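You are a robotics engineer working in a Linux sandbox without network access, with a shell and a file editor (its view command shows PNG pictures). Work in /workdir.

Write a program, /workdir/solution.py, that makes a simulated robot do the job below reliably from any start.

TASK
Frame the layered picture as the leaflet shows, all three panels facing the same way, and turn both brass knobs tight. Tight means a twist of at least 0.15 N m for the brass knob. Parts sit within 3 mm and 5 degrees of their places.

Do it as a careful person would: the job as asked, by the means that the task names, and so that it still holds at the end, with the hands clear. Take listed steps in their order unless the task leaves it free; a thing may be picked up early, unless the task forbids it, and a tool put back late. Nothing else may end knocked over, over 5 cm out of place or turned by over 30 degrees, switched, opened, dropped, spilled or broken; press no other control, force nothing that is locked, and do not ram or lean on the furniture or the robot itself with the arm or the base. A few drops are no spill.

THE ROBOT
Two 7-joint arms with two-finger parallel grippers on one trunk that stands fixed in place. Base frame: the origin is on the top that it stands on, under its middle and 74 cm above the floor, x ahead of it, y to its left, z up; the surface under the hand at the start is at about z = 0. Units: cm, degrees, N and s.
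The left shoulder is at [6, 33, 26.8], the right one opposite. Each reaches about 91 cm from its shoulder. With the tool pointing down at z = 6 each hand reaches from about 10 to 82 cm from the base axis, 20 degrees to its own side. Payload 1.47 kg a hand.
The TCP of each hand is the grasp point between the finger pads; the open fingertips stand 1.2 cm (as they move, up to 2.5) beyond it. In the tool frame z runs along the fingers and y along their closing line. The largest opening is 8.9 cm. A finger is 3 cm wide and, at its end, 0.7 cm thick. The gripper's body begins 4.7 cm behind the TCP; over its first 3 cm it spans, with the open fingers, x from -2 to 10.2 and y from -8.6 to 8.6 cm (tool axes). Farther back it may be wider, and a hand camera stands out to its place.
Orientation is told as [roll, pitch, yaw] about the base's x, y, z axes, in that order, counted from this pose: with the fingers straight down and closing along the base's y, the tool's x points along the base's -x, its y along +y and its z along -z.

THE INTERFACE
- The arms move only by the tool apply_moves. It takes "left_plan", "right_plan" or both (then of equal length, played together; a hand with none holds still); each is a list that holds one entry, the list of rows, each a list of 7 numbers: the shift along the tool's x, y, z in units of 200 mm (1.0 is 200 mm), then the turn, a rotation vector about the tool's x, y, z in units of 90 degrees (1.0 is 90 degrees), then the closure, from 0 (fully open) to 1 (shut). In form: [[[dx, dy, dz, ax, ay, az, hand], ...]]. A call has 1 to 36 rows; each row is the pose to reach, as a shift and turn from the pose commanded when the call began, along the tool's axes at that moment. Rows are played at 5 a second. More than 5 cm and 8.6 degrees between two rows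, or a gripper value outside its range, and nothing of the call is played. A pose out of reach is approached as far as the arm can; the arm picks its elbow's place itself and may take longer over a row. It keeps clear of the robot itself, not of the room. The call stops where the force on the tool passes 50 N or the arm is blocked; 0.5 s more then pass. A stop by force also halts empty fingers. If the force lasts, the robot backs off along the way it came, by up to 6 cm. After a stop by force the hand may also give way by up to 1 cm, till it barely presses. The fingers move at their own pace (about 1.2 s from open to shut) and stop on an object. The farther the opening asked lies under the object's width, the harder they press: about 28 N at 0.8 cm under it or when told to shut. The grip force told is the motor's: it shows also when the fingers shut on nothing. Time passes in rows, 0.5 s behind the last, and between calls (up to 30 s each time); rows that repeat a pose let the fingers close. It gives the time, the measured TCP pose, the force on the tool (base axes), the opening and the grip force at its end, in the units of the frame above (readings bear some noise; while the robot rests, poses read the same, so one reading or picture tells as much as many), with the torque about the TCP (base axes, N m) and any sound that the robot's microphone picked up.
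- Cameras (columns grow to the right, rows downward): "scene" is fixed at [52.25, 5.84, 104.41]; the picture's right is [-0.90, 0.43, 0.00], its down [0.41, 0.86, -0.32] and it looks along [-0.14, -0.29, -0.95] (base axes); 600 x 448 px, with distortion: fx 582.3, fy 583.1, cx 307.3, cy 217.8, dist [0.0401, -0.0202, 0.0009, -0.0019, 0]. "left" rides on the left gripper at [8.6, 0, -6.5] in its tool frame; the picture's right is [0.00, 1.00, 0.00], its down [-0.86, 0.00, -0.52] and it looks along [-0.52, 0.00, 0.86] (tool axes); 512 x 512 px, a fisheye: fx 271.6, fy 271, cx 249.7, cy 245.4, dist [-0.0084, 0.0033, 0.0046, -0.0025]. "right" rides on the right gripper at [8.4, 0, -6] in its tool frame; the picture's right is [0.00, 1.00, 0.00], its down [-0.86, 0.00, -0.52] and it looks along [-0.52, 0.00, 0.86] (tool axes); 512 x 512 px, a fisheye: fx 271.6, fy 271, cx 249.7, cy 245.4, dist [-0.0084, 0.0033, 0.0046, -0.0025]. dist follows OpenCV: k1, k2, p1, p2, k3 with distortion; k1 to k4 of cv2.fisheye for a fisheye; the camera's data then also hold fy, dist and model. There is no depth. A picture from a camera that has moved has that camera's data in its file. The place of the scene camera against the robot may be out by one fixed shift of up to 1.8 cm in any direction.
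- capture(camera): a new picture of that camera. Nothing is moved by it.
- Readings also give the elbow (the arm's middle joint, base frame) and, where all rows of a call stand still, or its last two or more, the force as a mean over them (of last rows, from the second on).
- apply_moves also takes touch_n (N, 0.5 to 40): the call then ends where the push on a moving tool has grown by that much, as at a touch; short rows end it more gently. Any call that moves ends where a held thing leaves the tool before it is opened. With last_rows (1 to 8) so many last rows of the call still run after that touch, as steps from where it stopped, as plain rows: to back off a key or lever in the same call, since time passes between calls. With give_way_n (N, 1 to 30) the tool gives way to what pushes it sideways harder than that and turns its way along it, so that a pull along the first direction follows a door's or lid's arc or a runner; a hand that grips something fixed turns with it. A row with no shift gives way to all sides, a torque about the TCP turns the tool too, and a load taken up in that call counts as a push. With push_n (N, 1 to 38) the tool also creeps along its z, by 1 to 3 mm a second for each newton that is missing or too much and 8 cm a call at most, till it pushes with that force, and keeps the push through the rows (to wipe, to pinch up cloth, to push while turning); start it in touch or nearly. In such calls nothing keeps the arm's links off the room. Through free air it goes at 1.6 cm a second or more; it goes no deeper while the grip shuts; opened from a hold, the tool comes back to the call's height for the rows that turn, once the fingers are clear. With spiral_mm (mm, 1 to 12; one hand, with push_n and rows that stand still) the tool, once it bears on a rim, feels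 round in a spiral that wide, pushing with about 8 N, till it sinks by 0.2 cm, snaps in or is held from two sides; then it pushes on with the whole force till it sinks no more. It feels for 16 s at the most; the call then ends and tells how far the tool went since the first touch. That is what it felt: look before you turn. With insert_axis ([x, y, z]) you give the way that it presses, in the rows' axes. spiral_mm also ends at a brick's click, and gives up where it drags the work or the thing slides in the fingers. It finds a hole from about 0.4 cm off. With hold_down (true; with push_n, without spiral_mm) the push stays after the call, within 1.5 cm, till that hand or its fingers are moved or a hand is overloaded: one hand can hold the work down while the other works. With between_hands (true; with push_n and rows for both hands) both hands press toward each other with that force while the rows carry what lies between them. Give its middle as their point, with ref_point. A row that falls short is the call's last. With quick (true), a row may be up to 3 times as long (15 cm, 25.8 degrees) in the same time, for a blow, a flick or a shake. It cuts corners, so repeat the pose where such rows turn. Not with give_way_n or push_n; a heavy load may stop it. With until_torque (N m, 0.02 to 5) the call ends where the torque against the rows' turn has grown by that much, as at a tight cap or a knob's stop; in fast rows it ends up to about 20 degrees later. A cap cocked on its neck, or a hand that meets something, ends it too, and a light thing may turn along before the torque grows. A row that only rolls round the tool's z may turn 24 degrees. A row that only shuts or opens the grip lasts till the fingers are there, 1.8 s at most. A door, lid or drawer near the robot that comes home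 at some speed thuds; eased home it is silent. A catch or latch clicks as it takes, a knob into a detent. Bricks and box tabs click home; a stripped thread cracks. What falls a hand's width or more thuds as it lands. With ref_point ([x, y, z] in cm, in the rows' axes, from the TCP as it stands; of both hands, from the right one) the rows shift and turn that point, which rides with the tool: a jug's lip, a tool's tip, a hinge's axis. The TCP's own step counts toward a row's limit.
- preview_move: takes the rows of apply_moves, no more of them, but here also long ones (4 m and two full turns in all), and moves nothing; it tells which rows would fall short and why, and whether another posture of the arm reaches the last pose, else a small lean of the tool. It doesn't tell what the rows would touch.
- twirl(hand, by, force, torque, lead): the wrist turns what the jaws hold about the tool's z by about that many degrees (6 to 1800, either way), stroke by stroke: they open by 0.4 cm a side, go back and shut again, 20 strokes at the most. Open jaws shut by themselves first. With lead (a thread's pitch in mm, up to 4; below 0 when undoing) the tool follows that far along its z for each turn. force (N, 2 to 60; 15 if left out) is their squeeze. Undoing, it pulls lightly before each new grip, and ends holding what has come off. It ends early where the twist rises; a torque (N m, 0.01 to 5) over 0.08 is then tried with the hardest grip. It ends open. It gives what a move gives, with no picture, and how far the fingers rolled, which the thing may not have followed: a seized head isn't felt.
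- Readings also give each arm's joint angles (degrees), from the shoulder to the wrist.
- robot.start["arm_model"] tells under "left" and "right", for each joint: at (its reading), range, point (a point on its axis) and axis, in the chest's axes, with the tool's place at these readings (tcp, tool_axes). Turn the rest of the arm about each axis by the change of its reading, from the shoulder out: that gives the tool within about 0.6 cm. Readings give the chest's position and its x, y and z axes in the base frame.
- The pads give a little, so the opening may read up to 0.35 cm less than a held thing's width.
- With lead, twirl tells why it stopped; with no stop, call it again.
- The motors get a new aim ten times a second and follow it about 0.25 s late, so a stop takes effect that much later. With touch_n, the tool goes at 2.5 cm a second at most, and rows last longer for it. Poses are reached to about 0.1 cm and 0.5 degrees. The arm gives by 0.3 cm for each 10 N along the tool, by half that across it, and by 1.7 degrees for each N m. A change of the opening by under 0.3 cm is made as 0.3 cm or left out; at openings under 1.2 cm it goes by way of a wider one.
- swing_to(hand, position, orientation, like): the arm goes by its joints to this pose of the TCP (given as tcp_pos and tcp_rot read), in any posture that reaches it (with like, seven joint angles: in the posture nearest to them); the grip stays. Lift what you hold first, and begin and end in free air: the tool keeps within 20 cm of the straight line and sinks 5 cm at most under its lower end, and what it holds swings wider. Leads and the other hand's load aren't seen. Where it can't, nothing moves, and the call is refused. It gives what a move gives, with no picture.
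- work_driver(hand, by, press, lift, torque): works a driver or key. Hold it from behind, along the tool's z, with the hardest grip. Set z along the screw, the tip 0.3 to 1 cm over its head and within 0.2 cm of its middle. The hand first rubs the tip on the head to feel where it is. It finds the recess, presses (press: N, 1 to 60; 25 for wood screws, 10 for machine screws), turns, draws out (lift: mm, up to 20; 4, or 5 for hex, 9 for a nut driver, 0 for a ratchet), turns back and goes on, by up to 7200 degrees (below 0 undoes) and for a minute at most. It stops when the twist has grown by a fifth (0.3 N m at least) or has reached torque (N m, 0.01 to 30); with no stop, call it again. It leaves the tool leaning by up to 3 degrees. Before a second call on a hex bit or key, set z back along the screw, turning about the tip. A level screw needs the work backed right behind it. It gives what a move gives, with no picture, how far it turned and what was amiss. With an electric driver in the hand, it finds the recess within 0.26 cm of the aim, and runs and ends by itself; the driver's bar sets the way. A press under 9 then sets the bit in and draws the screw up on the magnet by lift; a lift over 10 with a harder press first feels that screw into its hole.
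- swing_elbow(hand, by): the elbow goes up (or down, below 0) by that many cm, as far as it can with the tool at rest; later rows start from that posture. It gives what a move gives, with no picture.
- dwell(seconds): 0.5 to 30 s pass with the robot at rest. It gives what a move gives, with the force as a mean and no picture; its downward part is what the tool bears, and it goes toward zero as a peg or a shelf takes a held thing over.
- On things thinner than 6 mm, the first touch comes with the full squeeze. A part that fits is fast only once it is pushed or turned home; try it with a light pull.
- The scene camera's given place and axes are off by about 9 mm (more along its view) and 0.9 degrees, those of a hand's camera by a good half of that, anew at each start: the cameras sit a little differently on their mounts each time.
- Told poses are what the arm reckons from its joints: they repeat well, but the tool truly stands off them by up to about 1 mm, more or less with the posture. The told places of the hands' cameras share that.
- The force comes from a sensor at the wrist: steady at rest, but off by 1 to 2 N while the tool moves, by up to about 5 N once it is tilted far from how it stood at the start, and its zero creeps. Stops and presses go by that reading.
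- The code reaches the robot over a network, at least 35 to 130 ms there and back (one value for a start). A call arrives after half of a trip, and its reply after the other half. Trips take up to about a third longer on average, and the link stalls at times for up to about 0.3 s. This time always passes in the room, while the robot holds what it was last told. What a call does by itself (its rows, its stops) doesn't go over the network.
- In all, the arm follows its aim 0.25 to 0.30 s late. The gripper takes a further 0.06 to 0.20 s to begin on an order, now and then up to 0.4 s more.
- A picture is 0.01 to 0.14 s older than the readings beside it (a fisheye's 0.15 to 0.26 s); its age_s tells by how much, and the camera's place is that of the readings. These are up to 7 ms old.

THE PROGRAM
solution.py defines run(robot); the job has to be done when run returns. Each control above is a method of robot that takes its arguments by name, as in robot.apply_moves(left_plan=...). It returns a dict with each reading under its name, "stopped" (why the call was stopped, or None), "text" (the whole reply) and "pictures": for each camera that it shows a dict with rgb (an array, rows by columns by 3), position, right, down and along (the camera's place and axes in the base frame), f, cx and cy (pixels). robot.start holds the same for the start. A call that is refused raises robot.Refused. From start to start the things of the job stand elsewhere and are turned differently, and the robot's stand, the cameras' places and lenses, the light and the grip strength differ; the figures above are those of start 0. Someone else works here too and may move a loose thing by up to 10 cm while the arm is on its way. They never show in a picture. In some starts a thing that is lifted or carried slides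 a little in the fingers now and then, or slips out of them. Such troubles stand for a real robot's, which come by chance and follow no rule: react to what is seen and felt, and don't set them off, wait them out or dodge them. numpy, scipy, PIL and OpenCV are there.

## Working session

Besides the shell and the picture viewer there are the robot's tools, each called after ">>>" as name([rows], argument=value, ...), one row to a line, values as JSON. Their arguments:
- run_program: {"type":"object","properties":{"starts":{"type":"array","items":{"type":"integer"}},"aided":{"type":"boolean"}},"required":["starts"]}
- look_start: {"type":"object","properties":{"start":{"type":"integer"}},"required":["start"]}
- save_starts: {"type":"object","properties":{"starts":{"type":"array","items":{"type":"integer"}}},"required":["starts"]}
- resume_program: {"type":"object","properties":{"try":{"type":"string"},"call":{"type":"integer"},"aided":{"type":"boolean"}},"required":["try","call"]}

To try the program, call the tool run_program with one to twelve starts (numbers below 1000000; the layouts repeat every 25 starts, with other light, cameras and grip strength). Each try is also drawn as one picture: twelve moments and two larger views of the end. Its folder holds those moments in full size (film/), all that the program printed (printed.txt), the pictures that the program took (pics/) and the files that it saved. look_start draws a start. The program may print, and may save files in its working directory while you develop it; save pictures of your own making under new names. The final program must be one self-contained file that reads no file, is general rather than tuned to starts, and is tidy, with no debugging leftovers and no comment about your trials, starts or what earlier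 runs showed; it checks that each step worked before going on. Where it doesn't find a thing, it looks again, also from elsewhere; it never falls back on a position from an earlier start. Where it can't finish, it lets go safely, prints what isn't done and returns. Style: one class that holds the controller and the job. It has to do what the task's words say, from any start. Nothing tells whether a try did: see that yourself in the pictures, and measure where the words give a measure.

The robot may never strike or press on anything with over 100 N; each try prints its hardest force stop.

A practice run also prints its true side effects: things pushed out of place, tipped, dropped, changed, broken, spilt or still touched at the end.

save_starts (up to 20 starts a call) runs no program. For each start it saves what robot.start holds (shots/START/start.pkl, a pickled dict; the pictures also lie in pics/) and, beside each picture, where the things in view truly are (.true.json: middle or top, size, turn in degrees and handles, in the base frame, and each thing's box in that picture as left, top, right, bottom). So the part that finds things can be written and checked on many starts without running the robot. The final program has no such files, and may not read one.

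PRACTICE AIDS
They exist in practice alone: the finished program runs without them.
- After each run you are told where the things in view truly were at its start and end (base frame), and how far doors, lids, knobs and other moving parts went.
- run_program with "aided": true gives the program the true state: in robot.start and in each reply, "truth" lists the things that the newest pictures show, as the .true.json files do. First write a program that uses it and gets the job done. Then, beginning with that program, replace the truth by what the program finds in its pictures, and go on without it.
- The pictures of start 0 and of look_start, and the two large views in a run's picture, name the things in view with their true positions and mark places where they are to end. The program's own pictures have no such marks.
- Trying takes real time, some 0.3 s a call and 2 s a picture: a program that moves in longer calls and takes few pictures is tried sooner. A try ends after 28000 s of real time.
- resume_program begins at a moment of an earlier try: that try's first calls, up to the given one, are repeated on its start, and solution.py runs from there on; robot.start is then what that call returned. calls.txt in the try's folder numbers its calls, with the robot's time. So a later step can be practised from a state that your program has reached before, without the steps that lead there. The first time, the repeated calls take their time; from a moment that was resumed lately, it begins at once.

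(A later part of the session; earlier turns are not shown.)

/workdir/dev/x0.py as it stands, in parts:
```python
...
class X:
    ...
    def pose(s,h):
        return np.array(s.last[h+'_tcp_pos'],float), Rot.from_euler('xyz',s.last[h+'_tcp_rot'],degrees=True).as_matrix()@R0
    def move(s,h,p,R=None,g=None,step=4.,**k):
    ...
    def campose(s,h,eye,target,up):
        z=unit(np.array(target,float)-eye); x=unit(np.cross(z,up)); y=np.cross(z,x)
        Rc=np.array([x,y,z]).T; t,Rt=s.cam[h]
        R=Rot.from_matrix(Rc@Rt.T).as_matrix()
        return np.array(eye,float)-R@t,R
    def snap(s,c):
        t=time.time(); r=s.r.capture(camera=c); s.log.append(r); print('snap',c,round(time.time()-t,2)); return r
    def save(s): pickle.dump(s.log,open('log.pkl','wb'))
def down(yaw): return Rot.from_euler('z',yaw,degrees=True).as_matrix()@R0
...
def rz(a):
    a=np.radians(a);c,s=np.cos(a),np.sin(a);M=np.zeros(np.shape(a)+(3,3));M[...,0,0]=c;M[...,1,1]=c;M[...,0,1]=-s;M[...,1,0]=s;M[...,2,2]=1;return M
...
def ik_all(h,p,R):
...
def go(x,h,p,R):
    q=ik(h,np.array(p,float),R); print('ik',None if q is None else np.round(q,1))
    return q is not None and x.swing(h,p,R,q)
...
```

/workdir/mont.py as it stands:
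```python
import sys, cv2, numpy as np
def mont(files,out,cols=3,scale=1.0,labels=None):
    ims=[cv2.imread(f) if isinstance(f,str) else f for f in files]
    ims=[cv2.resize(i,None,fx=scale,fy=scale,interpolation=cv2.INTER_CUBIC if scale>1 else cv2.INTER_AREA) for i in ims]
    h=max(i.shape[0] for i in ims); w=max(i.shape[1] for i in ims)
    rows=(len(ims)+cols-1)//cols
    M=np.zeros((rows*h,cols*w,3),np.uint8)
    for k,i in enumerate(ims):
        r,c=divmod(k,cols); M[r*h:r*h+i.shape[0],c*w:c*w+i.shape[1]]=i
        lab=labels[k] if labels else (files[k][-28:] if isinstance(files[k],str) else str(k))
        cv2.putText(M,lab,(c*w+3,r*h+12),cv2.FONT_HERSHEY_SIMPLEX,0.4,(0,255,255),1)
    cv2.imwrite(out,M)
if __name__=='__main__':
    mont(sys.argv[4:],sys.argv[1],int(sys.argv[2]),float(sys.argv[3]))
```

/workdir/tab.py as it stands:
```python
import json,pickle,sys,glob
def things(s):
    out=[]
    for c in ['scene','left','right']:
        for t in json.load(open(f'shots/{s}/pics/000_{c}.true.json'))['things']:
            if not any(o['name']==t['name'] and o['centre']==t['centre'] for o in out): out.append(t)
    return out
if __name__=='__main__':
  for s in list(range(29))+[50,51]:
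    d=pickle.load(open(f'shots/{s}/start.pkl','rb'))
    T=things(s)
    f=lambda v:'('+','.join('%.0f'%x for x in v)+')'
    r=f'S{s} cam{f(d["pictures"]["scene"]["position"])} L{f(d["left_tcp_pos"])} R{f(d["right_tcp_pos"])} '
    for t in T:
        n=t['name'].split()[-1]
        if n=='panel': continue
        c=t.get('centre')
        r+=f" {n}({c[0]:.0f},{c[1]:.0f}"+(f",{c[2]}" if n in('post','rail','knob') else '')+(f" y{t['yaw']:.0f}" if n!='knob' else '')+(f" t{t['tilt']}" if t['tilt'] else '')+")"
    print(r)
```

```bash
cd /workdir; stat -c '%y %n' runs/006_start*/solution.py runs/006_start*/log.pkl runs/006_start*/film.png
cat > dev/meas.py <<'E'
import pickle,numpy as np,cv2,sys
from scipy.spatial.transform import Rotation as Rot
from scipy.optimize import least_squares
sys.path.insert(0,'/workdir')
from mont import mont
np.set_printoptions(precision=3,suppress=True,linewidth=170)
def T(p=(0,0,0),R=np.eye(3)):
    M=np.eye(4);M[:3,:3]=R;M[:3,3]=p;return M
def X(x): return T(x[:3],Rot.from_rotvec(x[3:6],degrees=True).as_matrix())
def ap(M,P): return P@M[:3,:3].T+M[:3,3]
def proj(c,C,P):
    q=(P-C[:3,3])@C[:3,:3];r=np.hypot(q[:,0],q[:,1]);t=np.arctan2(r,q[:,2]);k=c['dist']
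    s=t*(1+k[0]*t**2+k[1]*t**4+k[2]*t**6+k[3]*t**8)/r
    return np.stack([c['cx']+c['f']*s*q[:,0],c['cy']+c['fy']*s*q[:,1]],1)
def load(d):
    L=[r for r in pickle.load(open(d+'/log.pkl','rb')) if 'pose' in r];V=[]
    for r in L:
        c=dict(list(r['pictures'].values())[0]);c['tool']=T(*r['pose']);c['told']=T(c['position'],Rot.from_matrix(np.array([c['right'],c['down'],c['along']]).T).as_matrix());c['truth']=r.get('truth');V.append(c)
    return V
def hidden(P,eye,boxes):
    d=eye-P;h=np.zeros(len(P),bool)
    for lo,hi in boxes:
        a=(np.array(lo)+0.02-P)/d;b=(np.array(hi)-0.02-P)/d
        t0=np.minimum(a,b).max(1);t1=np.maximum(a,b).min(1);h|=(t0<t1)&(t1>0)&(t0<1)
    return h
def seg(a,b,n):
    a=np.array(a,float);b=np.array(b,float);t=(np.arange(n)+1)/(n+1);return np.c_[a+t[:,None]*(b-a),np.tile((b-a)/np.linalg.norm(b-a),(n,1))]
def rect(x0,x1,y0,y1,z,nx,ny): return np.r_[seg([x0,y0,z],[x1,y0,z],nx),seg([x0,y1,z],[x1,y1,z],nx),seg([x0,y0,z],[x0,y1,z],ny),seg([x1,y0,z],[x1,y1,z],ny)]
def circ(c,r,n):
    a=np.arange(n)*2*np.pi/n;return np.c_[c+r*np.c_[np.cos(a),np.sin(a),0*a],-np.sin(a),np.cos(a),0*a]
def plinth(d,eye):
    L,W,s,a,b=d
    return np.r_[rect(-L/2,L/2,-W/2,W/2,0,30,15),rect(s-a/2,s+a/2,-b/2,b/2,0,3,8),rect(-s-a/2,-s+a/2,-b/2,b/2,0,3,8)],[]
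def rail(d,eye):
    L,W,s,r=d
    return np.r_[rect(-L/2,L/2,-W/2,W/2,.8,30,10),rect(-L/2,L/2,-W/2,W/2,-.8,30,10),circ([s,0,.8],r,12),circ([-s,0,.8],r,12)],[([-L/2,-W/2,-.8],[L/2,W/2,.8])]
def post(d,eye):
    H,W,xb,xg,xr,g,pitch,rs,hs,tx,ty,th,t0=d
    E=[];B=[([-xb,-W/2,0],[xg,W/2,H]),([t0-tx/2,-ty/2,-th],[t0+tx/2,ty/2,0.1]),([-.2,-.2,H],[.2,.2,H+hs])]
    ys=[-W/2,-pitch-g/2,-pitch+g/2,-g/2,g/2,pitch-g/2,pitch+g/2,W/2]
    for z in(0,H):
        E+=[seg([-xb,-W/2,z],[-xb,W/2,z],10),seg([-xb,-W/2,z],[xr,-W/2,z],5),seg([-xb,W/2,z],[xr,W/2,z],5)]
        for k in range(7): E.append(seg([xg if k%2 else xr,ys[k],z],[xg if k%2 else xr,ys[k+1],z],2))
        for y in ys[1:-1]: E.append(seg([xg,y,z],[xr,y,z],2))
    for k in range(4): B.append(([xg-.1,ys[2*k],0],[xr,ys[2*k+1],H]))
    for y in ys: E.append(seg([xr,y,0],[xr,y,H],15 if abs(y)>2.1 else 5))
    for y in(-W/2,W/2): E.append(seg([-xb,y,0],[-xb,y,H],15))
    n=np.array([-eye[1],eye[0],0]);n/=np.linalg.norm(n)
    for s in(1,-1): E.append(seg(s*rs*n+[0,0,H],s*rs*n+[0,0,H+hs],8))
    E.append(circ([0,0,H+hs],rs,8))
    E.append(rect(t0-tx/2,t0+tx/2,-ty/2,ty/2,-th,3,8))
    for s in(1,-1):
        for u in(1,-1): E.append(seg([t0+s*tx/2,u*ty/2,0],[t0+s*tx/2,u*ty/2,-th],5))
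    return np.concatenate(E),B
mask=np.zeros((512,512),np.uint8);cv2.circle(mask,(250,246),285,1,-1);mask[375:]=0;mask[275:,:175]=0;mask[275:,330:]=0;mask[:4]=0;mask[:,:4]=0;mask[:,-4:]=0
def samp(im,uv): return cv2.remap(im,uv[...,0].astype(np.float32),uv[...,1].astype(np.float32),cv2.INTER_CUBIC)
def solve(V,objs,dims,m0,gamma=1.0,free=True,show=None,jit=(0.03,0.05)):
    nom=np.linalg.inv(V[0]['tool'])@V[0]['told']
    used=sorted({i for o in objs for i in o[2]});keys=list(dims)
    sl={};n=6+6*len(objs)+6*len(used)
    for k in keys: sl[k]=slice(n,n+len(dims[k]));n+=len(dims[k])
    x=np.r_[m0,np.zeros(6*len(objs)+6*len(used)),*[dims[k] for k in keys]];x0=x.copy()
    sd=np.r_[np.ones(6)*3,np.ones(6*len(objs))*3,np.tile([jit[0]]*3+[jit[1]]*3,len(used)),np.ones(n-6-6*len(objs)-6*len(used))*(0.5 if free else 1e-3)]
    cam=lambda x,i:V[i]['tool']@X(x[6+6*len(objs)+6*used.index(i):])@nom@X(x)
    ims={i:cv2.GaussianBlur((V[i]['rgb']/255.).astype(np.float32)**gamma,(0,0),0.7) for i in used}
    for rng in(8,5,3,2,1.5):
        obs=[]
        for k,(f,M,vs) in enumerate(objs):
            M=M@X(x[6+6*k:])
            for i in vs:
                C=cam(x,i);eye=ap(np.linalg.inv(M),C[:3,3]);E,B=f(x[sl[f]],eye)
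                u=proj(V[i],C,ap(M,E[:,:3]));t=proj(V[i],C,ap(M,E[:,:3]+.01*E[:,3:]))-u;t/=np.linalg.norm(t,axis=1)[:,None];nn=t[:,::-1]*[1,-1]
                s=np.arange(-rng-.75,rng+.8,.25)
                pr=sum(samp(ims[i],u[:,None]+s[:,None]*nn[:,None]+o*t[:,None]) for o in(-1.5,0,1.5))/3
                g=np.linalg.norm(pr[:,4:]-pr[:,:-4],axis=2);s=s[2:-2];j=(g*np.exp(-.5*(s/rng)**2*(rng>2)))[:,1:-1].argmax(1)+1;r=np.arange(len(j))
                a,b,c=g[r,j-1],g[r,j],g[r,j+1];off=s[j]+.25*np.clip(.5*(a-c)/(a-2*b+c-1e-9),-1,1)
                ok=(b>0.03*pr.mean((1,2))**(1-1/gamma)*gamma)&(abs(off)<rng)&~hidden(E[:,:3],eye,B)&(samp(mask,u[None])[0]>0)
                obs.append((k,i,eye,ok,(u+off[:,None]*nn)[ok],nn[ok]))
        def res(x,split=False):
            out=[]
            for k,i,eye,ok,u,nn in obs:
                f,M,_=objs[k];out.append(((proj(V[i],cam(x,i),ap(M@X(x[6+6*k:]),f(x[sl[f]],eye)[0][ok,:3]))-u)*nn).sum(1))
            return out if split else np.concatenate(out)
        for it in range(3):
            r=res(x)
            if it==0: J=np.array([(res(x+1e-4*e)-r)/1e-4 for e in np.eye(len(x))]).T
            w=1/(1+(r/(rng/5))**2)/0.3**2;H=J.T@(J*w[:,None])+np.diag(1/sd**2)
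            x=x-np.linalg.solve(H,J.T@(w*r)+(x-x0)/sd**2)
    print('med',np.median(abs(res(x))),'mount',x[:6],(nom@X(x))[:3,3])
    for k,(f,M,vs) in enumerate(objs):
        M=M@X(x[6+6*k:]);print(f.__name__,M[:3,3],Rot.from_matrix(M[:3,:3]).as_euler('xyz',degrees=True))
    for k in keys: print(k.__name__,x[sl[k]])
    print('jitter',x[6+6*len(objs):6+6*len(objs)+6*len(used)].reshape(-1,6).std(0))
    if show:
        out=[]
        for i in show:
            im=cv2.resize((255*(V[i]['rgb'][:,:,::-1]/255.)**.6).astype(np.uint8),None,fx=2,fy=2,interpolation=cv2.INTER_CUBIC)
            for (k,j,eye,ok,u,nn),r in zip(obs,res(x,True)):
                if j==i:
                    for a,b,c in zip(u,r,nn): cv2.circle(im,tuple(np.round((a+b*c)*2+.5).astype(int)),1,(0,255,0) if abs(b)<.5 else (0,0,255),-1)
            out.append(im[:800,100:900])
        mont(out,'v/a.png',2,1)
    return x
def Z(a): return Rot.from_euler('z',a,degrees=True).as_matrix()
if __name__=='__main__':
    V=load('runs/006_start15')
    m0=[0.086,-0.308,0.873,-0.035,0.297,-0.31]
    print([t for t in V[15]['truth'] if 'post' in t['name']])
    a=np.radians(97);zl=np.array([np.cos(a),np.sin(a),0]);Rl=np.array([[0,0,1],np.cross(zl,[0,0,1]),zl]).T
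    objs=[(plinth,T([34.7,-41.8,2.8],Z(119)),[1,2,3,4,5,6,19]),(post,T([58,-47.4,1.5],Z(50))@T([-.3,0,0]),[7,8,9,10,11,12,13,14]),(post,T([44.8,-61.2,1.8],Rl)@T([-.3,0,-6.8]),[15,16,17,18,19,20]),(rail,T([55.2,-74.9,1.6],Z(43)),[22,23,24])]
    dims={plinth:[25,8.5,9.85,1.3,3.1],post:[12.6,4.6,.7,.7,1.3,.7,1.45,.3,2.5,1.2,3,1.5,0],rail:[22.6,4.6,9.85,.38]}
    for g in(1,2.2): solve(V,objs,dims,m0,g,show=[14,18,20,23])
E
time python3 dev/meas.py
```

```text
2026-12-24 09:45:36.666266055 +0000 runs/006_start15/solution.py
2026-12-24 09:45:37.677839853 +0000 runs/006_start6/solution.py
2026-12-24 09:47:45.002528346 +0000 runs/006_start15/log.pkl
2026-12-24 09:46:43.362531115 +0000 runs/006_start6/log.pkl
1970-01-01 00:00:00.000000000 +0000 runs/006_start15/film.png
1970-01-01 00:00:00.000000000 +0000 runs/006_start6/film.png
[{'name': 'frame post', 'centre': [44.8, -61.2, 1.8], 'size': [2.0, 4.6, 16.6], 'yaw': -64.0, 'tilt': 90, 'foot_top_z': [0.8, 2.8]}, {'name': 'frame post', 'centre': [58.0, -47.4, 8.3], 'size': [2.0, 4.6, 16.6], 'yaw': 50.0, 'tilt': 0, 'foot_top_z': [0.0, 16.6]}]
med 0.147321791294005 mount [-0.039 -0.26   0.831 -0.035  0.464 -0.329] [ 8.456  0.079 -5.669]
plinth [ 34.663 -41.783   2.841] [ -0.08    0.025 119.378]
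post [ 57.815 -47.58    1.589] [ 0.102 -0.012 50.54 ]
post [ 45.17  -67.93    1.635] [150.369 -89.914 123.028]
rail [ 55.249 -74.871   1.712] [ 0.806  0.055 43.509]
plinth [25.069  8.528  9.719  1.204  3.015]
post [12.476  4.59   0.7    0.751  1.276  0.444  1.401  0.211  2.574  0.997  3.137  1.52   0.106]
rail [22.613  4.588  9.728  0.367]
jitter [0.029 0.018 0.035 0.022 0.035 0.033]
med 0.11148282349600205 mount [-0.044 -0.291  0.882 -0.07   0.483 -0.365] [ 8.455  0.074 -5.609]
plinth [ 34.667 -41.785   2.813] [ -0.1     0.006 119.419]
post [ 57.883 -47.504   1.519] [ 0.082 -0.037 50.547]
post [ 45.179 -67.946   1.691] [-155.213  -89.869   68.672]
rail [ 55.248 -74.886   1.681] [-0.199  0.05  43.545]
plinth [24.975  8.471  9.708  1.28   3.084]
post [12.518  4.608  0.811  0.637  1.192  0.506  1.398  0.195  2.516  0.979  3.178  1.493 -0.001]
rail [22.584  4.608  9.693  0.411]
jitter [0.031 0.019 0.03  0.022 0.029 0.041]/workdir/dev/meas.py:77: RuntimeWarning: invalid value encountered in power
  ok=(b>0.03*pr.mean((1,2))**(1-1/gamma)*gamma)&(abs(off)<rng)&~hidden(E[:,:3],eye,B)&(samp(mask,u[None])[0]>0)

real	0m32.421s
user	0m33.464s
sys	0m0.384s
```

View /workdir/v/a.png

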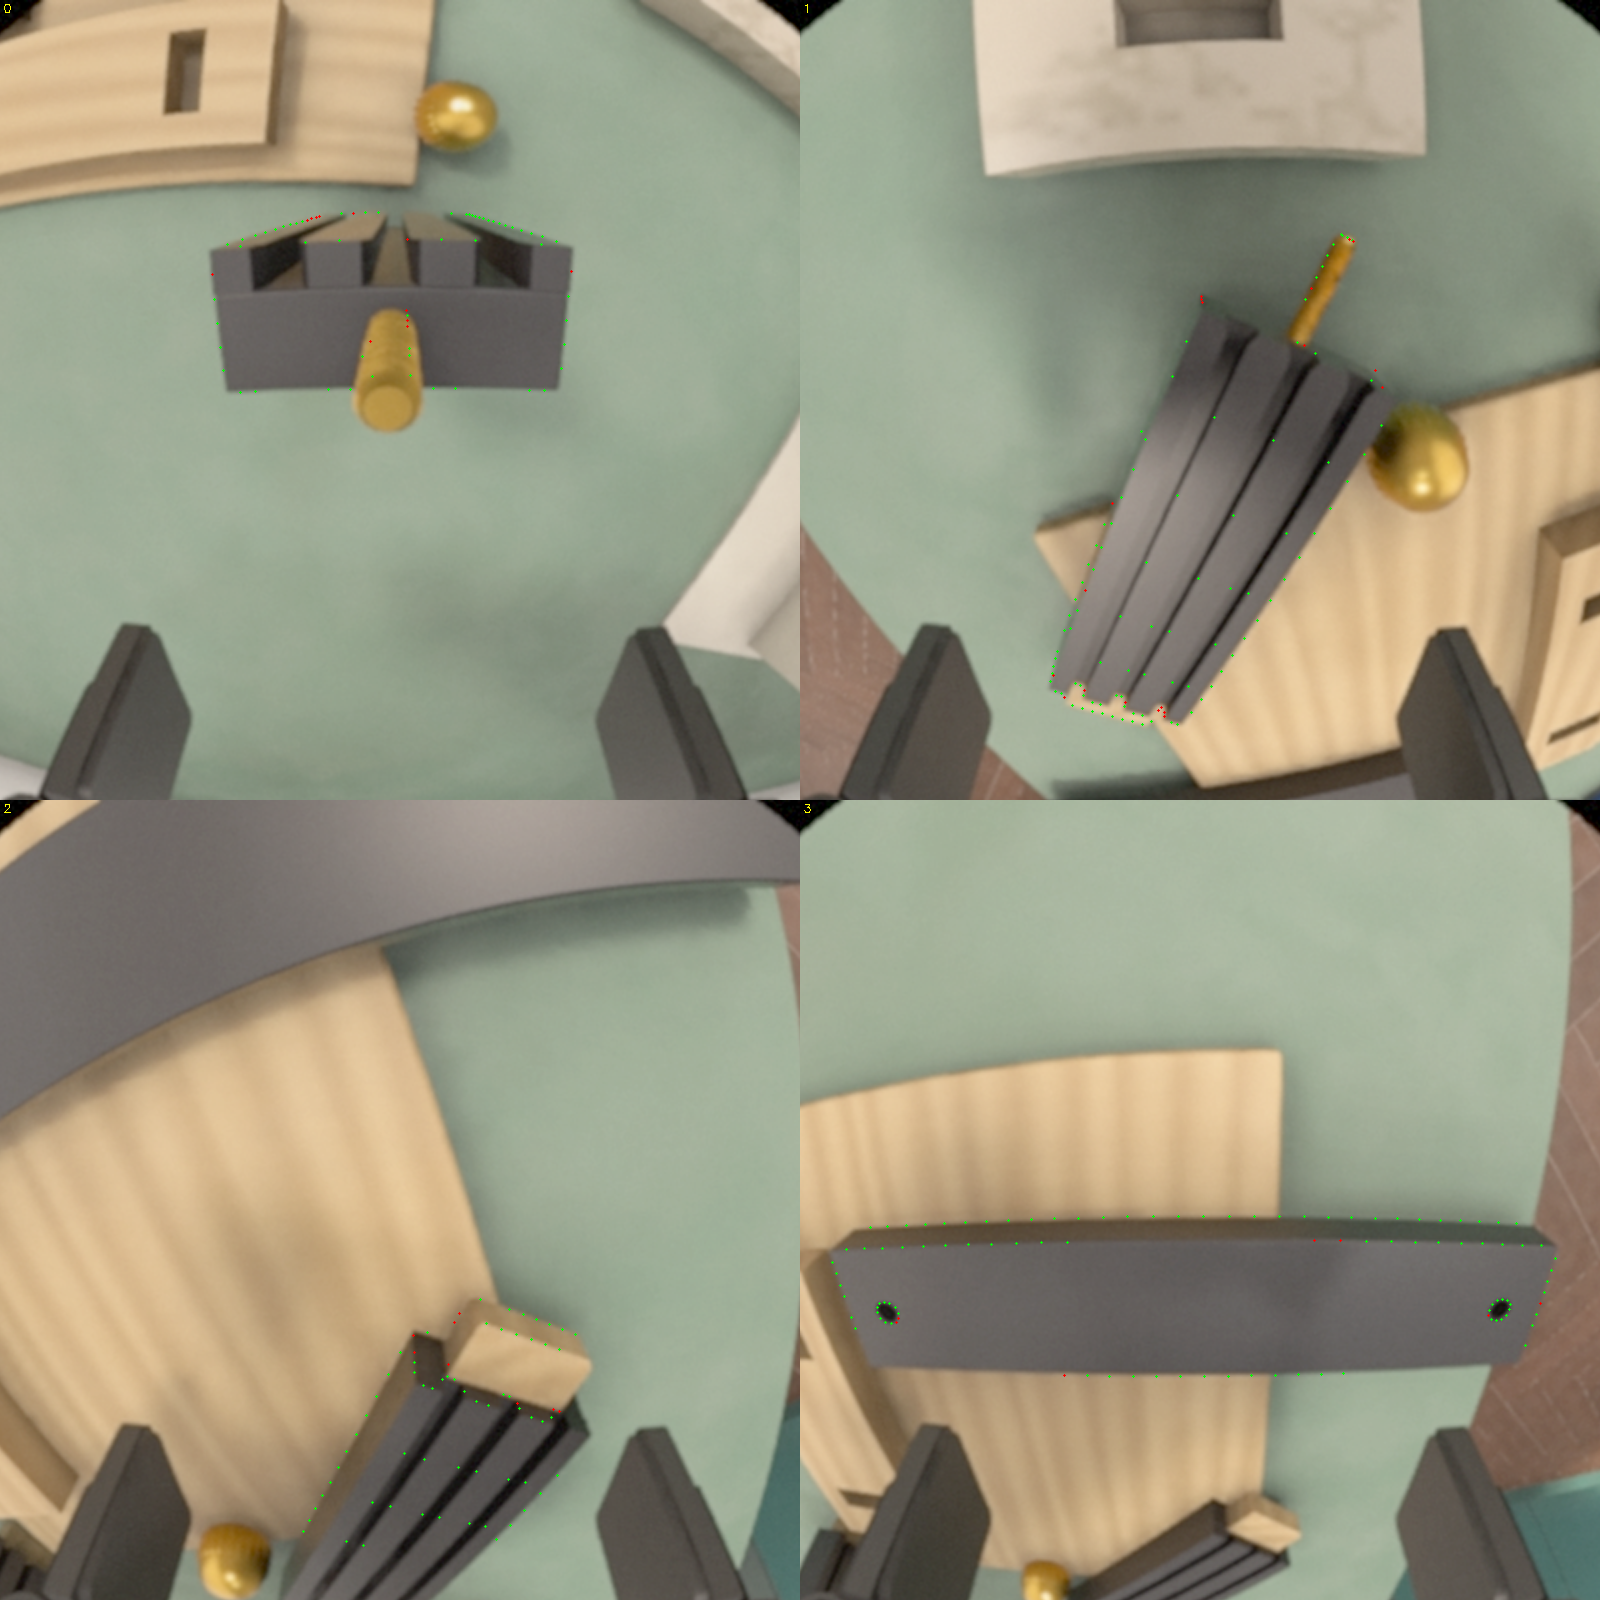

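```bash
cd /workdir; cat > t.py <<'E'
import sys;sys.path.insert(0,'dev')
import meas,warnings;warnings.simplefilter('ignore')
src=open('dev/meas.py').read().replace("for rng in(8,5,3,2,1.5)","for rng in(4,3,2,1.5)").replace("b>0.03*pr","b>0.015*pr").replace("E.append(circ([0,0,H+hs],rs,8))","E.append(circ([0,0,H+hs],rs*.7,8))").split("if __name__")[0]
exec(src)
V=load('runs/006_start15')
m0=[-0.044,-0.291,0.882,-0.07,0.483,-0.365]
Rl=Rot.from_euler('xyz',[-155.213,-89.869,68.672],degrees=True).as_matrix()
for dx,tx,ty,t0 in((-0.1,1.2,3.0,0.05),(-0.1,1.3,3.1,0.1)):
  objs=[(plinth,T([34.667,-41.785,2.8],Z(119.4)),[1,2,3,4,5,6,19]),(post,T([57.883,-47.504,1.5],Z(50.5))@T([dx,0,0]),[7,8,9,10,11,12,13,14]),(post,T([45.179,-67.946,1.69],Rl)@T([dx,0,0]),[15,16,17,18,19,20]),(rail,T([55.25,-74.886,1.66],Z(43.5)),[22,23,24])]
  dims={plinth:[25,8.5,9.7,1.3,3.1],post:[12.52,4.6,.8+dx,.6-dx,1.2-dx,.6,1.4,.3,2.55,tx,ty,1.5,t0],rail:[22.6,4.6,9.7,.4]}
  x=solve(V,objs,dims,m0,2.2)
nom=np.linalg.inv(V[0]['tool'])@V[0]['told'];used=sorted({i for o in objs for i in o[2]})
cam=lambda i:V[i]['tool']@X(x[6+6*len(objs)+6*used.index(i):])@nom@X(x)
def ortho(i,M,o,u,v,n=5.6):
    s=np.linspace(-n/2,n/2,449);G=np.array(o)+s[None,:,None]*np.array(u)+s[:,None,None]*np.array(v)
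    uv=proj(V[i],cam(i),ap(M,G.reshape(-1,3))).reshape(449,449,2)
    im=np.ascontiguousarray((255*(samp(V[i]['rgb'],uv)[:,:,::-1]/255.)**.6).astype(np.uint8))
    for a in np.arange(-2.5,2.6,.5):
        for b in np.arange(-2.5,2.6,.5): cv2.circle(im,(int(224+a*80),int(224+b*80)),1 if a or b else 3,(0,0,255),-1)
    return im
M1=objs[1][1]@X(x[12:]);M2=objs[2][1]@X(x[18:]);M0=objs[0][1]@X(x[6:])
mont([ortho(14,M1,[0,0,12.5],[0,1,0],[1,0,0]),ortho(7,M1,[0,0,14],[0,1,0],[0,0,-1]),ortho(8,M1,[0,0,14],[1,0,0],[0,0,-1]),ortho(20,M2,[0,0,-1.5],[0,1,0],[1,0,0]),ortho(16,M2,[0.6,0,0],[0,1,0],[0,0,1]),ortho(19,M0,[-9.7,0,0],[0,1,0],[1,0,0])],'v/a.png',3,1)
E
python3 t.py
```

```text
med 0.12021422920746258 mount [-0.04  -0.298  0.88  -0.094  0.469 -0.347] [ 8.463  0.078 -5.607]
plinth [ 34.668 -41.788   2.815] [ -0.089   0.002 119.398]
post [ 57.878 -47.509   1.53 ] [ 0.093 -0.041 50.535]
post [ 45.164 -67.944   1.679] [-154.498  -89.88    67.843]
rail [ 55.25  -74.885   1.683] [-0.188  0.055 43.526]
plinth [24.978  8.472  9.71   1.28   3.084]
post [12.505  4.611  0.803  0.639  1.198  0.503  1.398  0.201  2.557  1.125  2.989  1.471 -0.02 ]
rail [22.59   4.608  9.696  0.41 ]
jitter [0.03  0.018 0.03  0.021 0.03  0.036]
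med 0.11759015974062086 mount [-0.04  -0.298  0.881 -0.094  0.47  -0.348] [ 8.462  0.078 -5.607]
plinth [ 34.668 -41.788   2.818] [ -0.093   0.005 119.4  ]
post [ 57.877 -47.509   1.524] [ 0.094 -0.044 50.53 ]
post [ 45.166 -67.948   1.675] [-155.006  -89.914   68.358]
rail [ 55.249 -74.886   1.681] [-0.172  0.05  43.526]
plinth [24.975  8.471  9.708  1.28   3.084]
post [12.509  4.611  0.802  0.641  1.199  0.504  1.397  0.201  2.554  1.204  3.     1.449 -0.029]
rail [22.59   4.609  9.695  0.412]
jitter [0.03  0.018 0.03  0.021 0.03  0.036]
```

View /workdir/v/a.png

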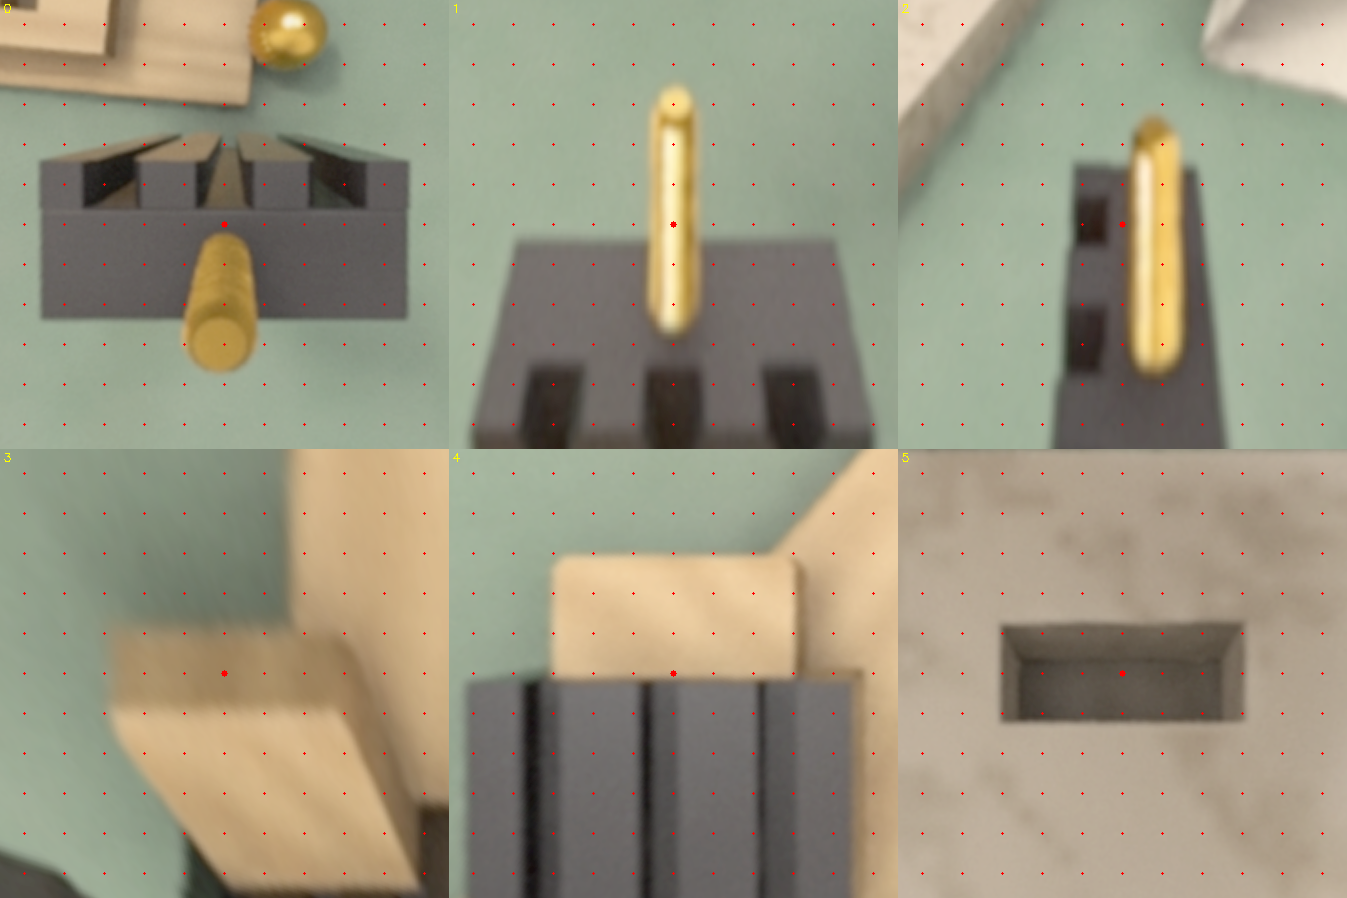

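```bash
cd /workdir; cat > t.py <<'E'
import sys;sys.path.insert(0,'dev')
import meas,warnings;warnings.simplefilter('ignore')
src=open('dev/meas.py').read().replace("for rng in(8,5,3,2,1.5)","for rng in RNG").replace("b>0.03*pr","b>0.015*pr").replace("E.append(circ([0,0,H+hs],rs,8))","E.append(circ([0,0,H+hs],rs*.75,8))").split("if __name__")[0]
exec(src)
RNG=(4,3,2,1.5)
V=load('runs/006_start15')
m0=[-0.044,-0.291,0.882,-0.07,0.483,-0.365]
Rl=Rot.from_euler('xyz',[-155.213,-89.869,68.672],degrees=True).as_matrix()
objs=[(plinth,T([34.667,-41.785,2.8],Z(119.4)),[1,2,3,4,5,6,19]),(post,T([57.883,-47.504,1.5],Z(230.5))@T([-.4,0,0]),[7,8,9,10,11,12,13,14]),(post,T([45.179,-67.946,1.69],Rl),[15,16,17,18,19,20]),(rail,T([55.25,-74.886,1.66],Z(43.5)),[22,23,24])]
dims={plinth:[25,8.5,9.7,1.3,3.1],post:[12.52,4.6,.8,.6,1.2,.7,1.4,.3,2.55,1.2,3,1.5,0],rail:[22.6,4.6,9.7,.4]}
x=solve(V,objs,dims,m0,2.2)
def ortho(i,M,o,u,v,w,h,k=40,grid=1):
    nom=np.linalg.inv(V[0]['tool'])@V[0]['told']
    s=np.arange(-w*k/2,w*k/2+1)/k;t=np.arange(-h*k/2,h*k/2+1)/k;G=np.array(o)+s[None,:,None]*np.array(u)+t[:,None,None]*np.array(v)
    uv=proj(V[i],V[i]['tool']@nom@X(x),ap(M,G.reshape(-1,3))).reshape(len(t),len(s),2)
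    im=np.ascontiguousarray((255*(samp(V[i]['rgb'],uv)[:,:,::-1]/255.)**.8).astype(np.uint8))
    for a in np.arange(-30,30)*grid:
        for b in np.arange(-30,30)*grid: cv2.circle(im,(int(w*k/2+a*k),int(h*k/2+b*k)),1 if a or b else 3,(0,0,255),-1)
    return im
B=T([57.3,-65.1,0],Z(-45))
out=[ortho(0,B,[0,0,2.6],[1,0,0],[0,-1,0],28,24,16,2)]
V=load('runs/005_start0');RNG=(12,8,5,3,2,1.5)
x=solve(V,[(plinth,T([35.4,-14.7,2.8],Z(-124)),[9,10,11,12,13,14,15,16])],{plinth:[25,8.5,9.7,1.28,3.08]},[0.042,0.468,-1.72,-0.452,-0.177,-0.03],2.2)
R=T([59,-37.1,0],Z(115))
out+=[ortho(7,R,[0,-5.45,6],[1,0,0],[0,0,-1],22,12,30),ortho(7,R,[0,-0.2,6],[1,0,0],[0,0,-1],22,12,30),ortho(8,R,[0,0,2.4],[1,0,0],[0,-1,0],26,20,20)]
V=load('runs/006_start6')
x=solve(V,[(plinth,T([38.6,-16.2,2.8],Z(50)),[0,3,4,5,6,7]),(rail,T([29.3,6.2,1.6],Z(-38)),[0,1,2,5,6,7])],{plinth:[25,8.5,9.7,1.28,3.08],rail:[22.6,4.6,9.7,.4]},np.zeros(6),2.2)
k=np.array([33.6,-6.6,1.2]);e=k-V[3]['told'][:3,3];e/=np.linalg.norm(e);u=np.cross(e,[0,0,1]);u/=np.linalg.norm(u)
out.append(ortho(3,T(k),[0,0,0],u,np.cross(e,u),4,4,90,.5))
V=load('runs/006_start15');x=np.array(m0)
k=np.array([48.8,-56.6,2.0]);e=k-V[20]['told'][:3,3];e/=np.linalg.norm(e);u=np.cross(e,[0,0,1]);u/=np.linalg.norm(u);print(e)
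out.append(ortho(20,T(k),[0,0,0],u,np.cross(e,u),4,4,90,.5))
mont(out,'v/a.png',2,1)
E
python3 t.py
```

```text
med 0.12943430742601816 mount [-0.045 -0.304  0.885 -0.106  0.492 -0.351] [ 8.465  0.073 -5.6  ]
plinth [ 34.668 -41.788   2.819] [ -0.099   0.007 119.409]
post [ 58.146 -47.195   1.538] [  -0.062    0.018 -129.442]
post [ 45.171 -67.954   1.645] [-152.074  -89.932   65.453]
rail [ 55.249 -74.886   1.68 ] [-0.153  0.053 43.538]
plinth [24.969  8.469  9.706  1.28   3.083]
post [12.507  4.607  0.778  0.603  1.224  0.507  1.396  0.286  2.617  1.208  3.003  1.454  0.006]
rail [22.588  4.607  9.695  0.41 ]
jitter [0.03  0.019 0.028 0.023 0.032 0.036]
med 0.0869950154021281 mount [-0.031  0.054 -0.966 -0.069 -0.262 -0.113] [ 8.852  0.042 -6.949]
plinth [ 35.318 -14.714   1.966] [   0.055   -0.06  -123.915]
plinth [24.87   8.419  9.671  1.281  3.081]
jitter [0.025 0.019 0.01  0.028 0.022 0.054]
med 0.11996748018349 mount [0.058 0.133 0.159 0.216 0.092 0.415] [ 8.421  0.08  -6.458]
plinth [ 38.589 -16.163   2.944] [-0.006  0.006 49.341]
rail [29.399  6.256  1.755] [ -0.315  -0.003 -38.601]
plinth [24.982  8.467  9.705  1.275  3.064]
rail [22.62   4.603  9.7    0.392]
jitter [0.016 0.016 0.019 0.019 0.016 0.043]
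[-0.114  0.861 -0.496]
```

View /workdir/v/a.png

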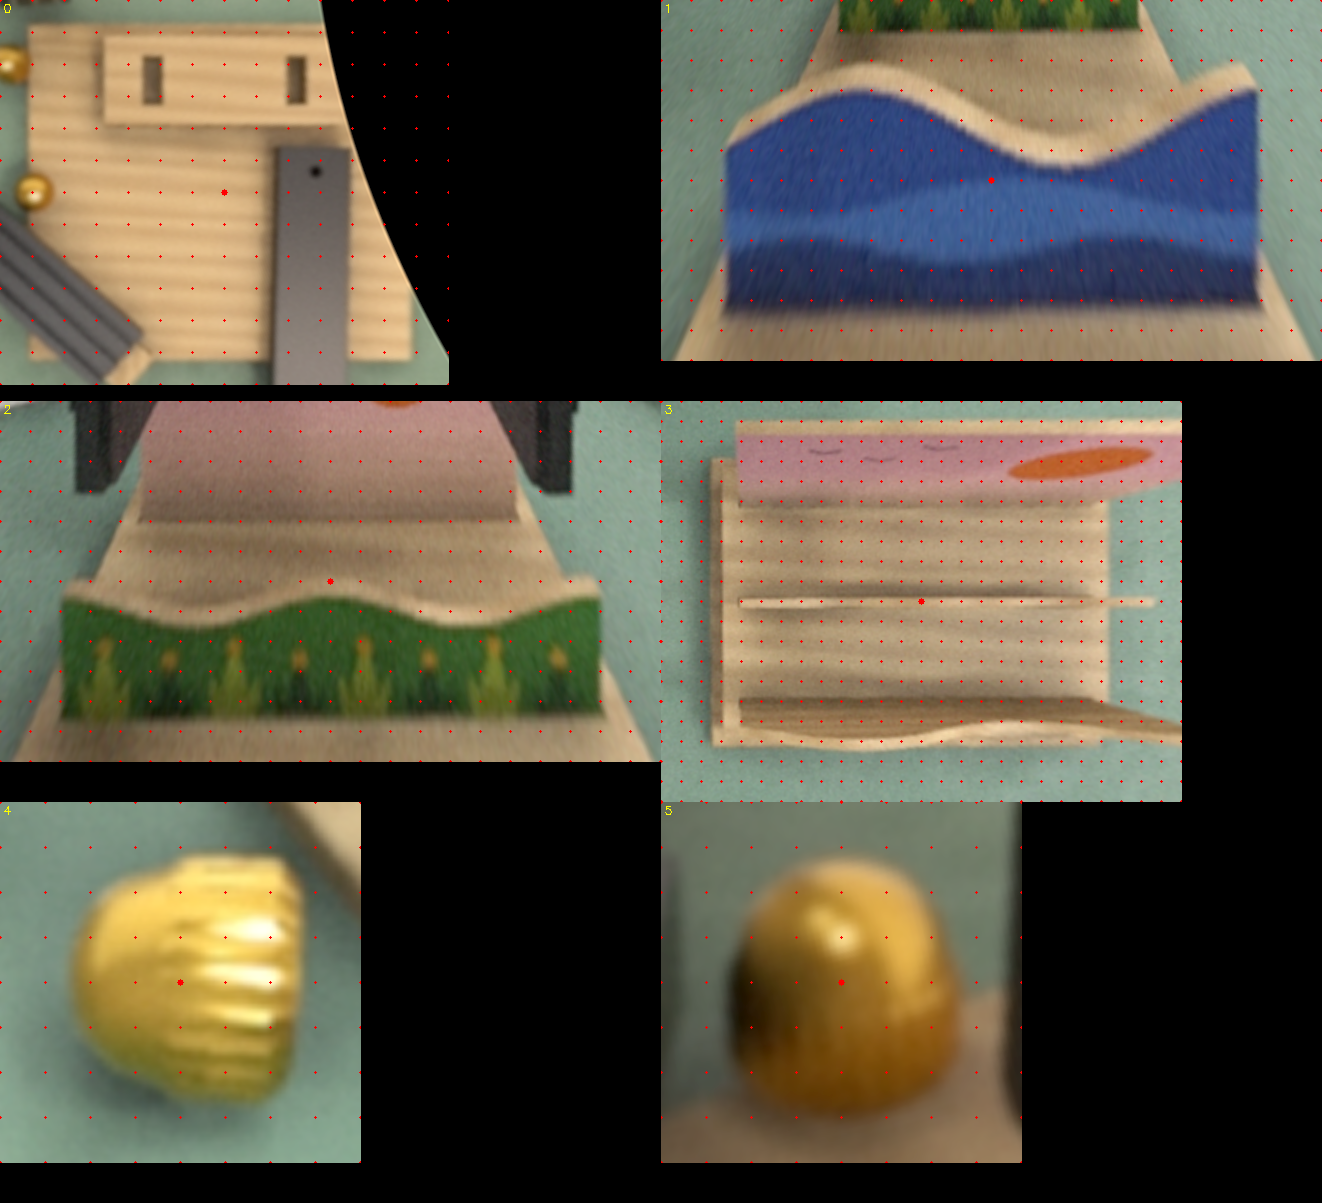

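```bash
cd /workdir
cat dev/x0.py > solution.py; cat >> solution.py <<'E'
def ik(h,p,R):
    Q=ik_all(h,p,R)
    Q=Q[(abs(Q[:,2])<45)&(abs(Q[:,0])<100)]
    if not len(Q): return None
    c=Q[:,2]**2+0.3*Q[:,4]**2
    return Q[c.argmin()]
def run(robot):
    x=X(robot)
    x.move('left',x.pose('left')[0]*[1,1,0]+[0,0,42])
    x.move('right',x.pose('right')[0]*[1,1,0]+[0,0,42])
    def shot(h,p,R):
        if go(x,h,p,R):
            x.last=robot.dwell(seconds=0.5)
            r=x.snap(h); r['pose']=x.pose(h); r['reading']=x.last
    def stop(h,r,az,turn=0,z=40):
        S=np.array([6,33 if h=='left' else -33,z]); shot(h,S+rz(az)@[r,0,0],down(180+az+turn))
    stop('right',46,-48,-40)
    stop('left',46,-50); stop('left',34,-60,60); stop('left',34,-35,30)
    stop('right',60,-38,0,36); stop('right',60,-15,0,36); stop('right',36,-25,100); stop('right',42,25); stop('right',32,0,-30)
    x.save()
E
cp solution.py dev/survey_only.py
python3 - <<'E'
s=open('/workdir/solution.py').read()
i=s.index("    stop('right',46,-48,-40)")
s=s[:i]+'''
    go(x,'right',[45,-22,30],down(180))
    for g,yaw in ((0,180),(0,90),(0.72,90),(0.72,270),(0.72,180)):
        go(x,'right',[45,-22,30],down(yaw)); x.move('right',[45,-22,30],g=g)
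        p,R=x.campose('left',np.array([45,6,38.]),[45,-22,38],[0,0,-1]); shot('left',p,R)
    for eye in ([38,-2,22],[32,-12,24],[30,14,24],[38,0,45]):
        p,R=x.campose('left',np.array(eye,float),[0,0,eye[2]-28],[0,0,-1]); shot('left',p,R)
    x.save()
'''
open('/workdir/solution.py','w').write(s.replace("    for eye in","    go(x,'right',[50,-40,40],down(180))\n    for eye in"))
E
```

```text
(no output)
```

>>> run_program(starts=[13], aided=true)

```text
start 13: the program ran to its end; ended at 50 s after 41 calls; force stops 0; side effects: none; picture: runs/007_start13/film.png
truly, at the start (base frame, cm): picture plinth middle [38.0, -24.6, 1.4], turned -36.0 degrees; frame post middle [19.3, 5.6, 1.8], turned -178.0 degrees; frame post middle [10.4, -15.5, 1.0], turned 48.0 degrees; frame rail middle [34.2, 1.7, 1.6], turned -44.0 degrees; meadow panel middle [59.8, -41.4, 3.7], turned 143.0 degrees; hills panel middle [63.0, -37.2, 5.4], turned 143.0 degrees; sky panel middle [56.7, -45.5, 7.2], turned 143.0 degrees; brass knob middle [22.7, 16.1, 2.0], turned -56.0 degrees; brass knob middle [29.0, -6.0, 1.6], turned 53.0 degrees; leaflet middle [32.1, -58.5, 13.3], turned 138.0 degrees; moulding board middle [19.9, 4.2, 1.3], turned 136.0 degrees; panel rack middle [59.8, -41.4, 1.2], turned 143.0 degrees
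truly, at the end (base frame, cm): picture plinth middle [38.0, -24.6, 1.4], turned -36.0 degrees; frame post middle [19.3, 5.6, 1.8], turned -178.0 degrees; frame post middle [10.4, -15.5, 1.0], turned 48.0 degrees; frame rail middle [34.2, 1.7, 1.6], turned -44.0 degrees; meadow panel middle [59.8, -41.4, 3.7], turned 143.0 degrees; hills panel middle [63.0, -37.2, 5.4], turned 143.0 degrees; sky panel middle [56.7, -45.5, 7.2], turned 143.0 degrees; brass knob middle [22.7, 16.1, 2.0], turned -56.0 degrees; brass knob middle [29.0, -6.0, 1.6], turned 53.0 degrees; panel rack middle [59.8, -41.4, 1.2], turned 143.0 degrees; leaflet middle [32.1, -58.5, 13.3], turned 138.0 degrees; moulding board middle [19.9, 4.2, 1.3], turned 136.0 degrees
None [26.8, -9.9, 0.1, 115.5, 62.7, 59.1, 89.8] 18.1
snap left 1.7
ik [ 17.  -14.3  -1.1 120.   -0.3  74.3 106. ]
swing right [ 45 -22  30] err [-0.01  0.04 -0.05] [-0.1  0.  -0.2] None [12.9, -14.3, 2.6, 120.0, 0.6, 74.2, 105.4] 20.0
move right [ 45 -22  30] err [ 0.01 -0.02  0.05] [0. 0. 0.] None [12.9, -14.3, 2.5, 119.9, 0.6, 74.4, 105.4] [-0.2, 0.6, -0.1] 2.48 21.6
ik [ 30.1  -9.9  -2.9 115.5  62.1  58.8  90. ]
swing left [44.99 -4.03 42.06] err [-0.02 -0.04 -0.01] [-0.08 -0.02  0.14] None [26.8, -9.9, 0.1, 115.5, 62.7, 59.1, 89.8] 22.4
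snap left 2.17
ik [ 17.  -14.3  -1.1 120.   -0.3  74.3 -74. ]
swing right [ 45 -22  30] err [ 0.    0.02 -0.03] [-0.  -0.1 -0.1] None [18.1, -14.4, -2.0, 120.1, -0.6, 74.2, -73.6] 27.8
move right [ 45 -22  30] err [-0.01  0.01 -0.03] [-0.   0.  -0.1] None [18.0, -14.4, -2.0, 120.1, -0.6, 74.2, -73.6] [0.0, 0.6, -0.4] 2.48 28.6
ik [ 30.1  -9.9  -2.9 115.5  62.1  58.8  90. ]
swing left [44.99 -4.03 42.06] err [-0.02 -0.04 -0.01] [-0.08 -0.02  0.14] None [26.8, -9.9, 0.1, 115.5, 62.7, 59.1, 89.8] 29.4
snap left 1.73
ik [ 17.  -14.3  -1.1 120.   -0.3  74.3  16. ]
swing right [ 45 -22  30] err [ 0.02 -0.01  0.01] [ 0.1 -0.1 -0.1] None [16.1, -14.4, -0.4, 120.1, 0.0, 74.2, 15.8] 33.1
move right [ 45 -22  30] err [ 0.02 -0.01  0.01] [-0.  -0.   0.1] None [16.1, -14.4, -0.4, 120.1, 0.0, 74.2, 15.7] [0.2, 0.8, 0.0] 2.48 33.9
ik [ 30.1  -9.9  -2.9 115.5  62.1  58.8  90. ]
swing left [44.99 -4.03 42.06] err [-0.02 -0.03 -0.01] [-0.08 -0.02  0.14] None [26.8, -9.9, 0.1, 115.5, 62.7, 59.1, 89.8] 34.7
snap left 1.84
ik [-23.6  -4.9  13.6  93.9   1.1  90.8 -10. ]
swing right [ 50 -40  40] err [-0.02 -0.05  0.01] [-0.1 -0.   0.1] None [-22.4, -4.9, 12.5, 93.9, 1.0, 90.8, -10.1] 37.4
ik [ 28.4   2.1  21.  119.9  15.9  74.5  40. ]
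swing left [27.53 -1.44 19.33] err [-0.03  0.07 -0.08] [-0.03  0.13  0.03] None [36.5, 2.0, 12.7, 120.1, 16.3, 74.6, 39.6] 39.1
snap left 1.86
ik [ 69.9   7.8  -8.4 109.9  14.   77.8  36. ]
swing left [22.33 -8.36 20.78] err [ 0.03 -0.07 -0.04] [0.27 0.02 0.07] None [66.3, 8.0, -4.6, 109.7, 13.5, 77.8, 36.6] 41.7
snap left 1.82
ik [ 49.2 -33.7  -4.5 151.2  16.   69.5  64. ]
swing left [20.68  9.66 20.62] err [0.04 0.01 0.02] [-0.08 -0.14 -0.17] None [47.3, -33.7, -2.9, 151.2, 16.9, 69.8, 62.9] 45.3
snap left 2.23
ik [ 61.4  -1.6 -15.2  86.4  16.6 110.2  50. ]
swing left [2.751e+01 1.000e-02 4.232e+01] err [0.07 0.01 0.02] [ 0.24  0.17 -0.09] None [56.1, -1.2, -10.1, 85.9, 16.8, 110.7, 49.8] 49.3
snap left 2.49
```

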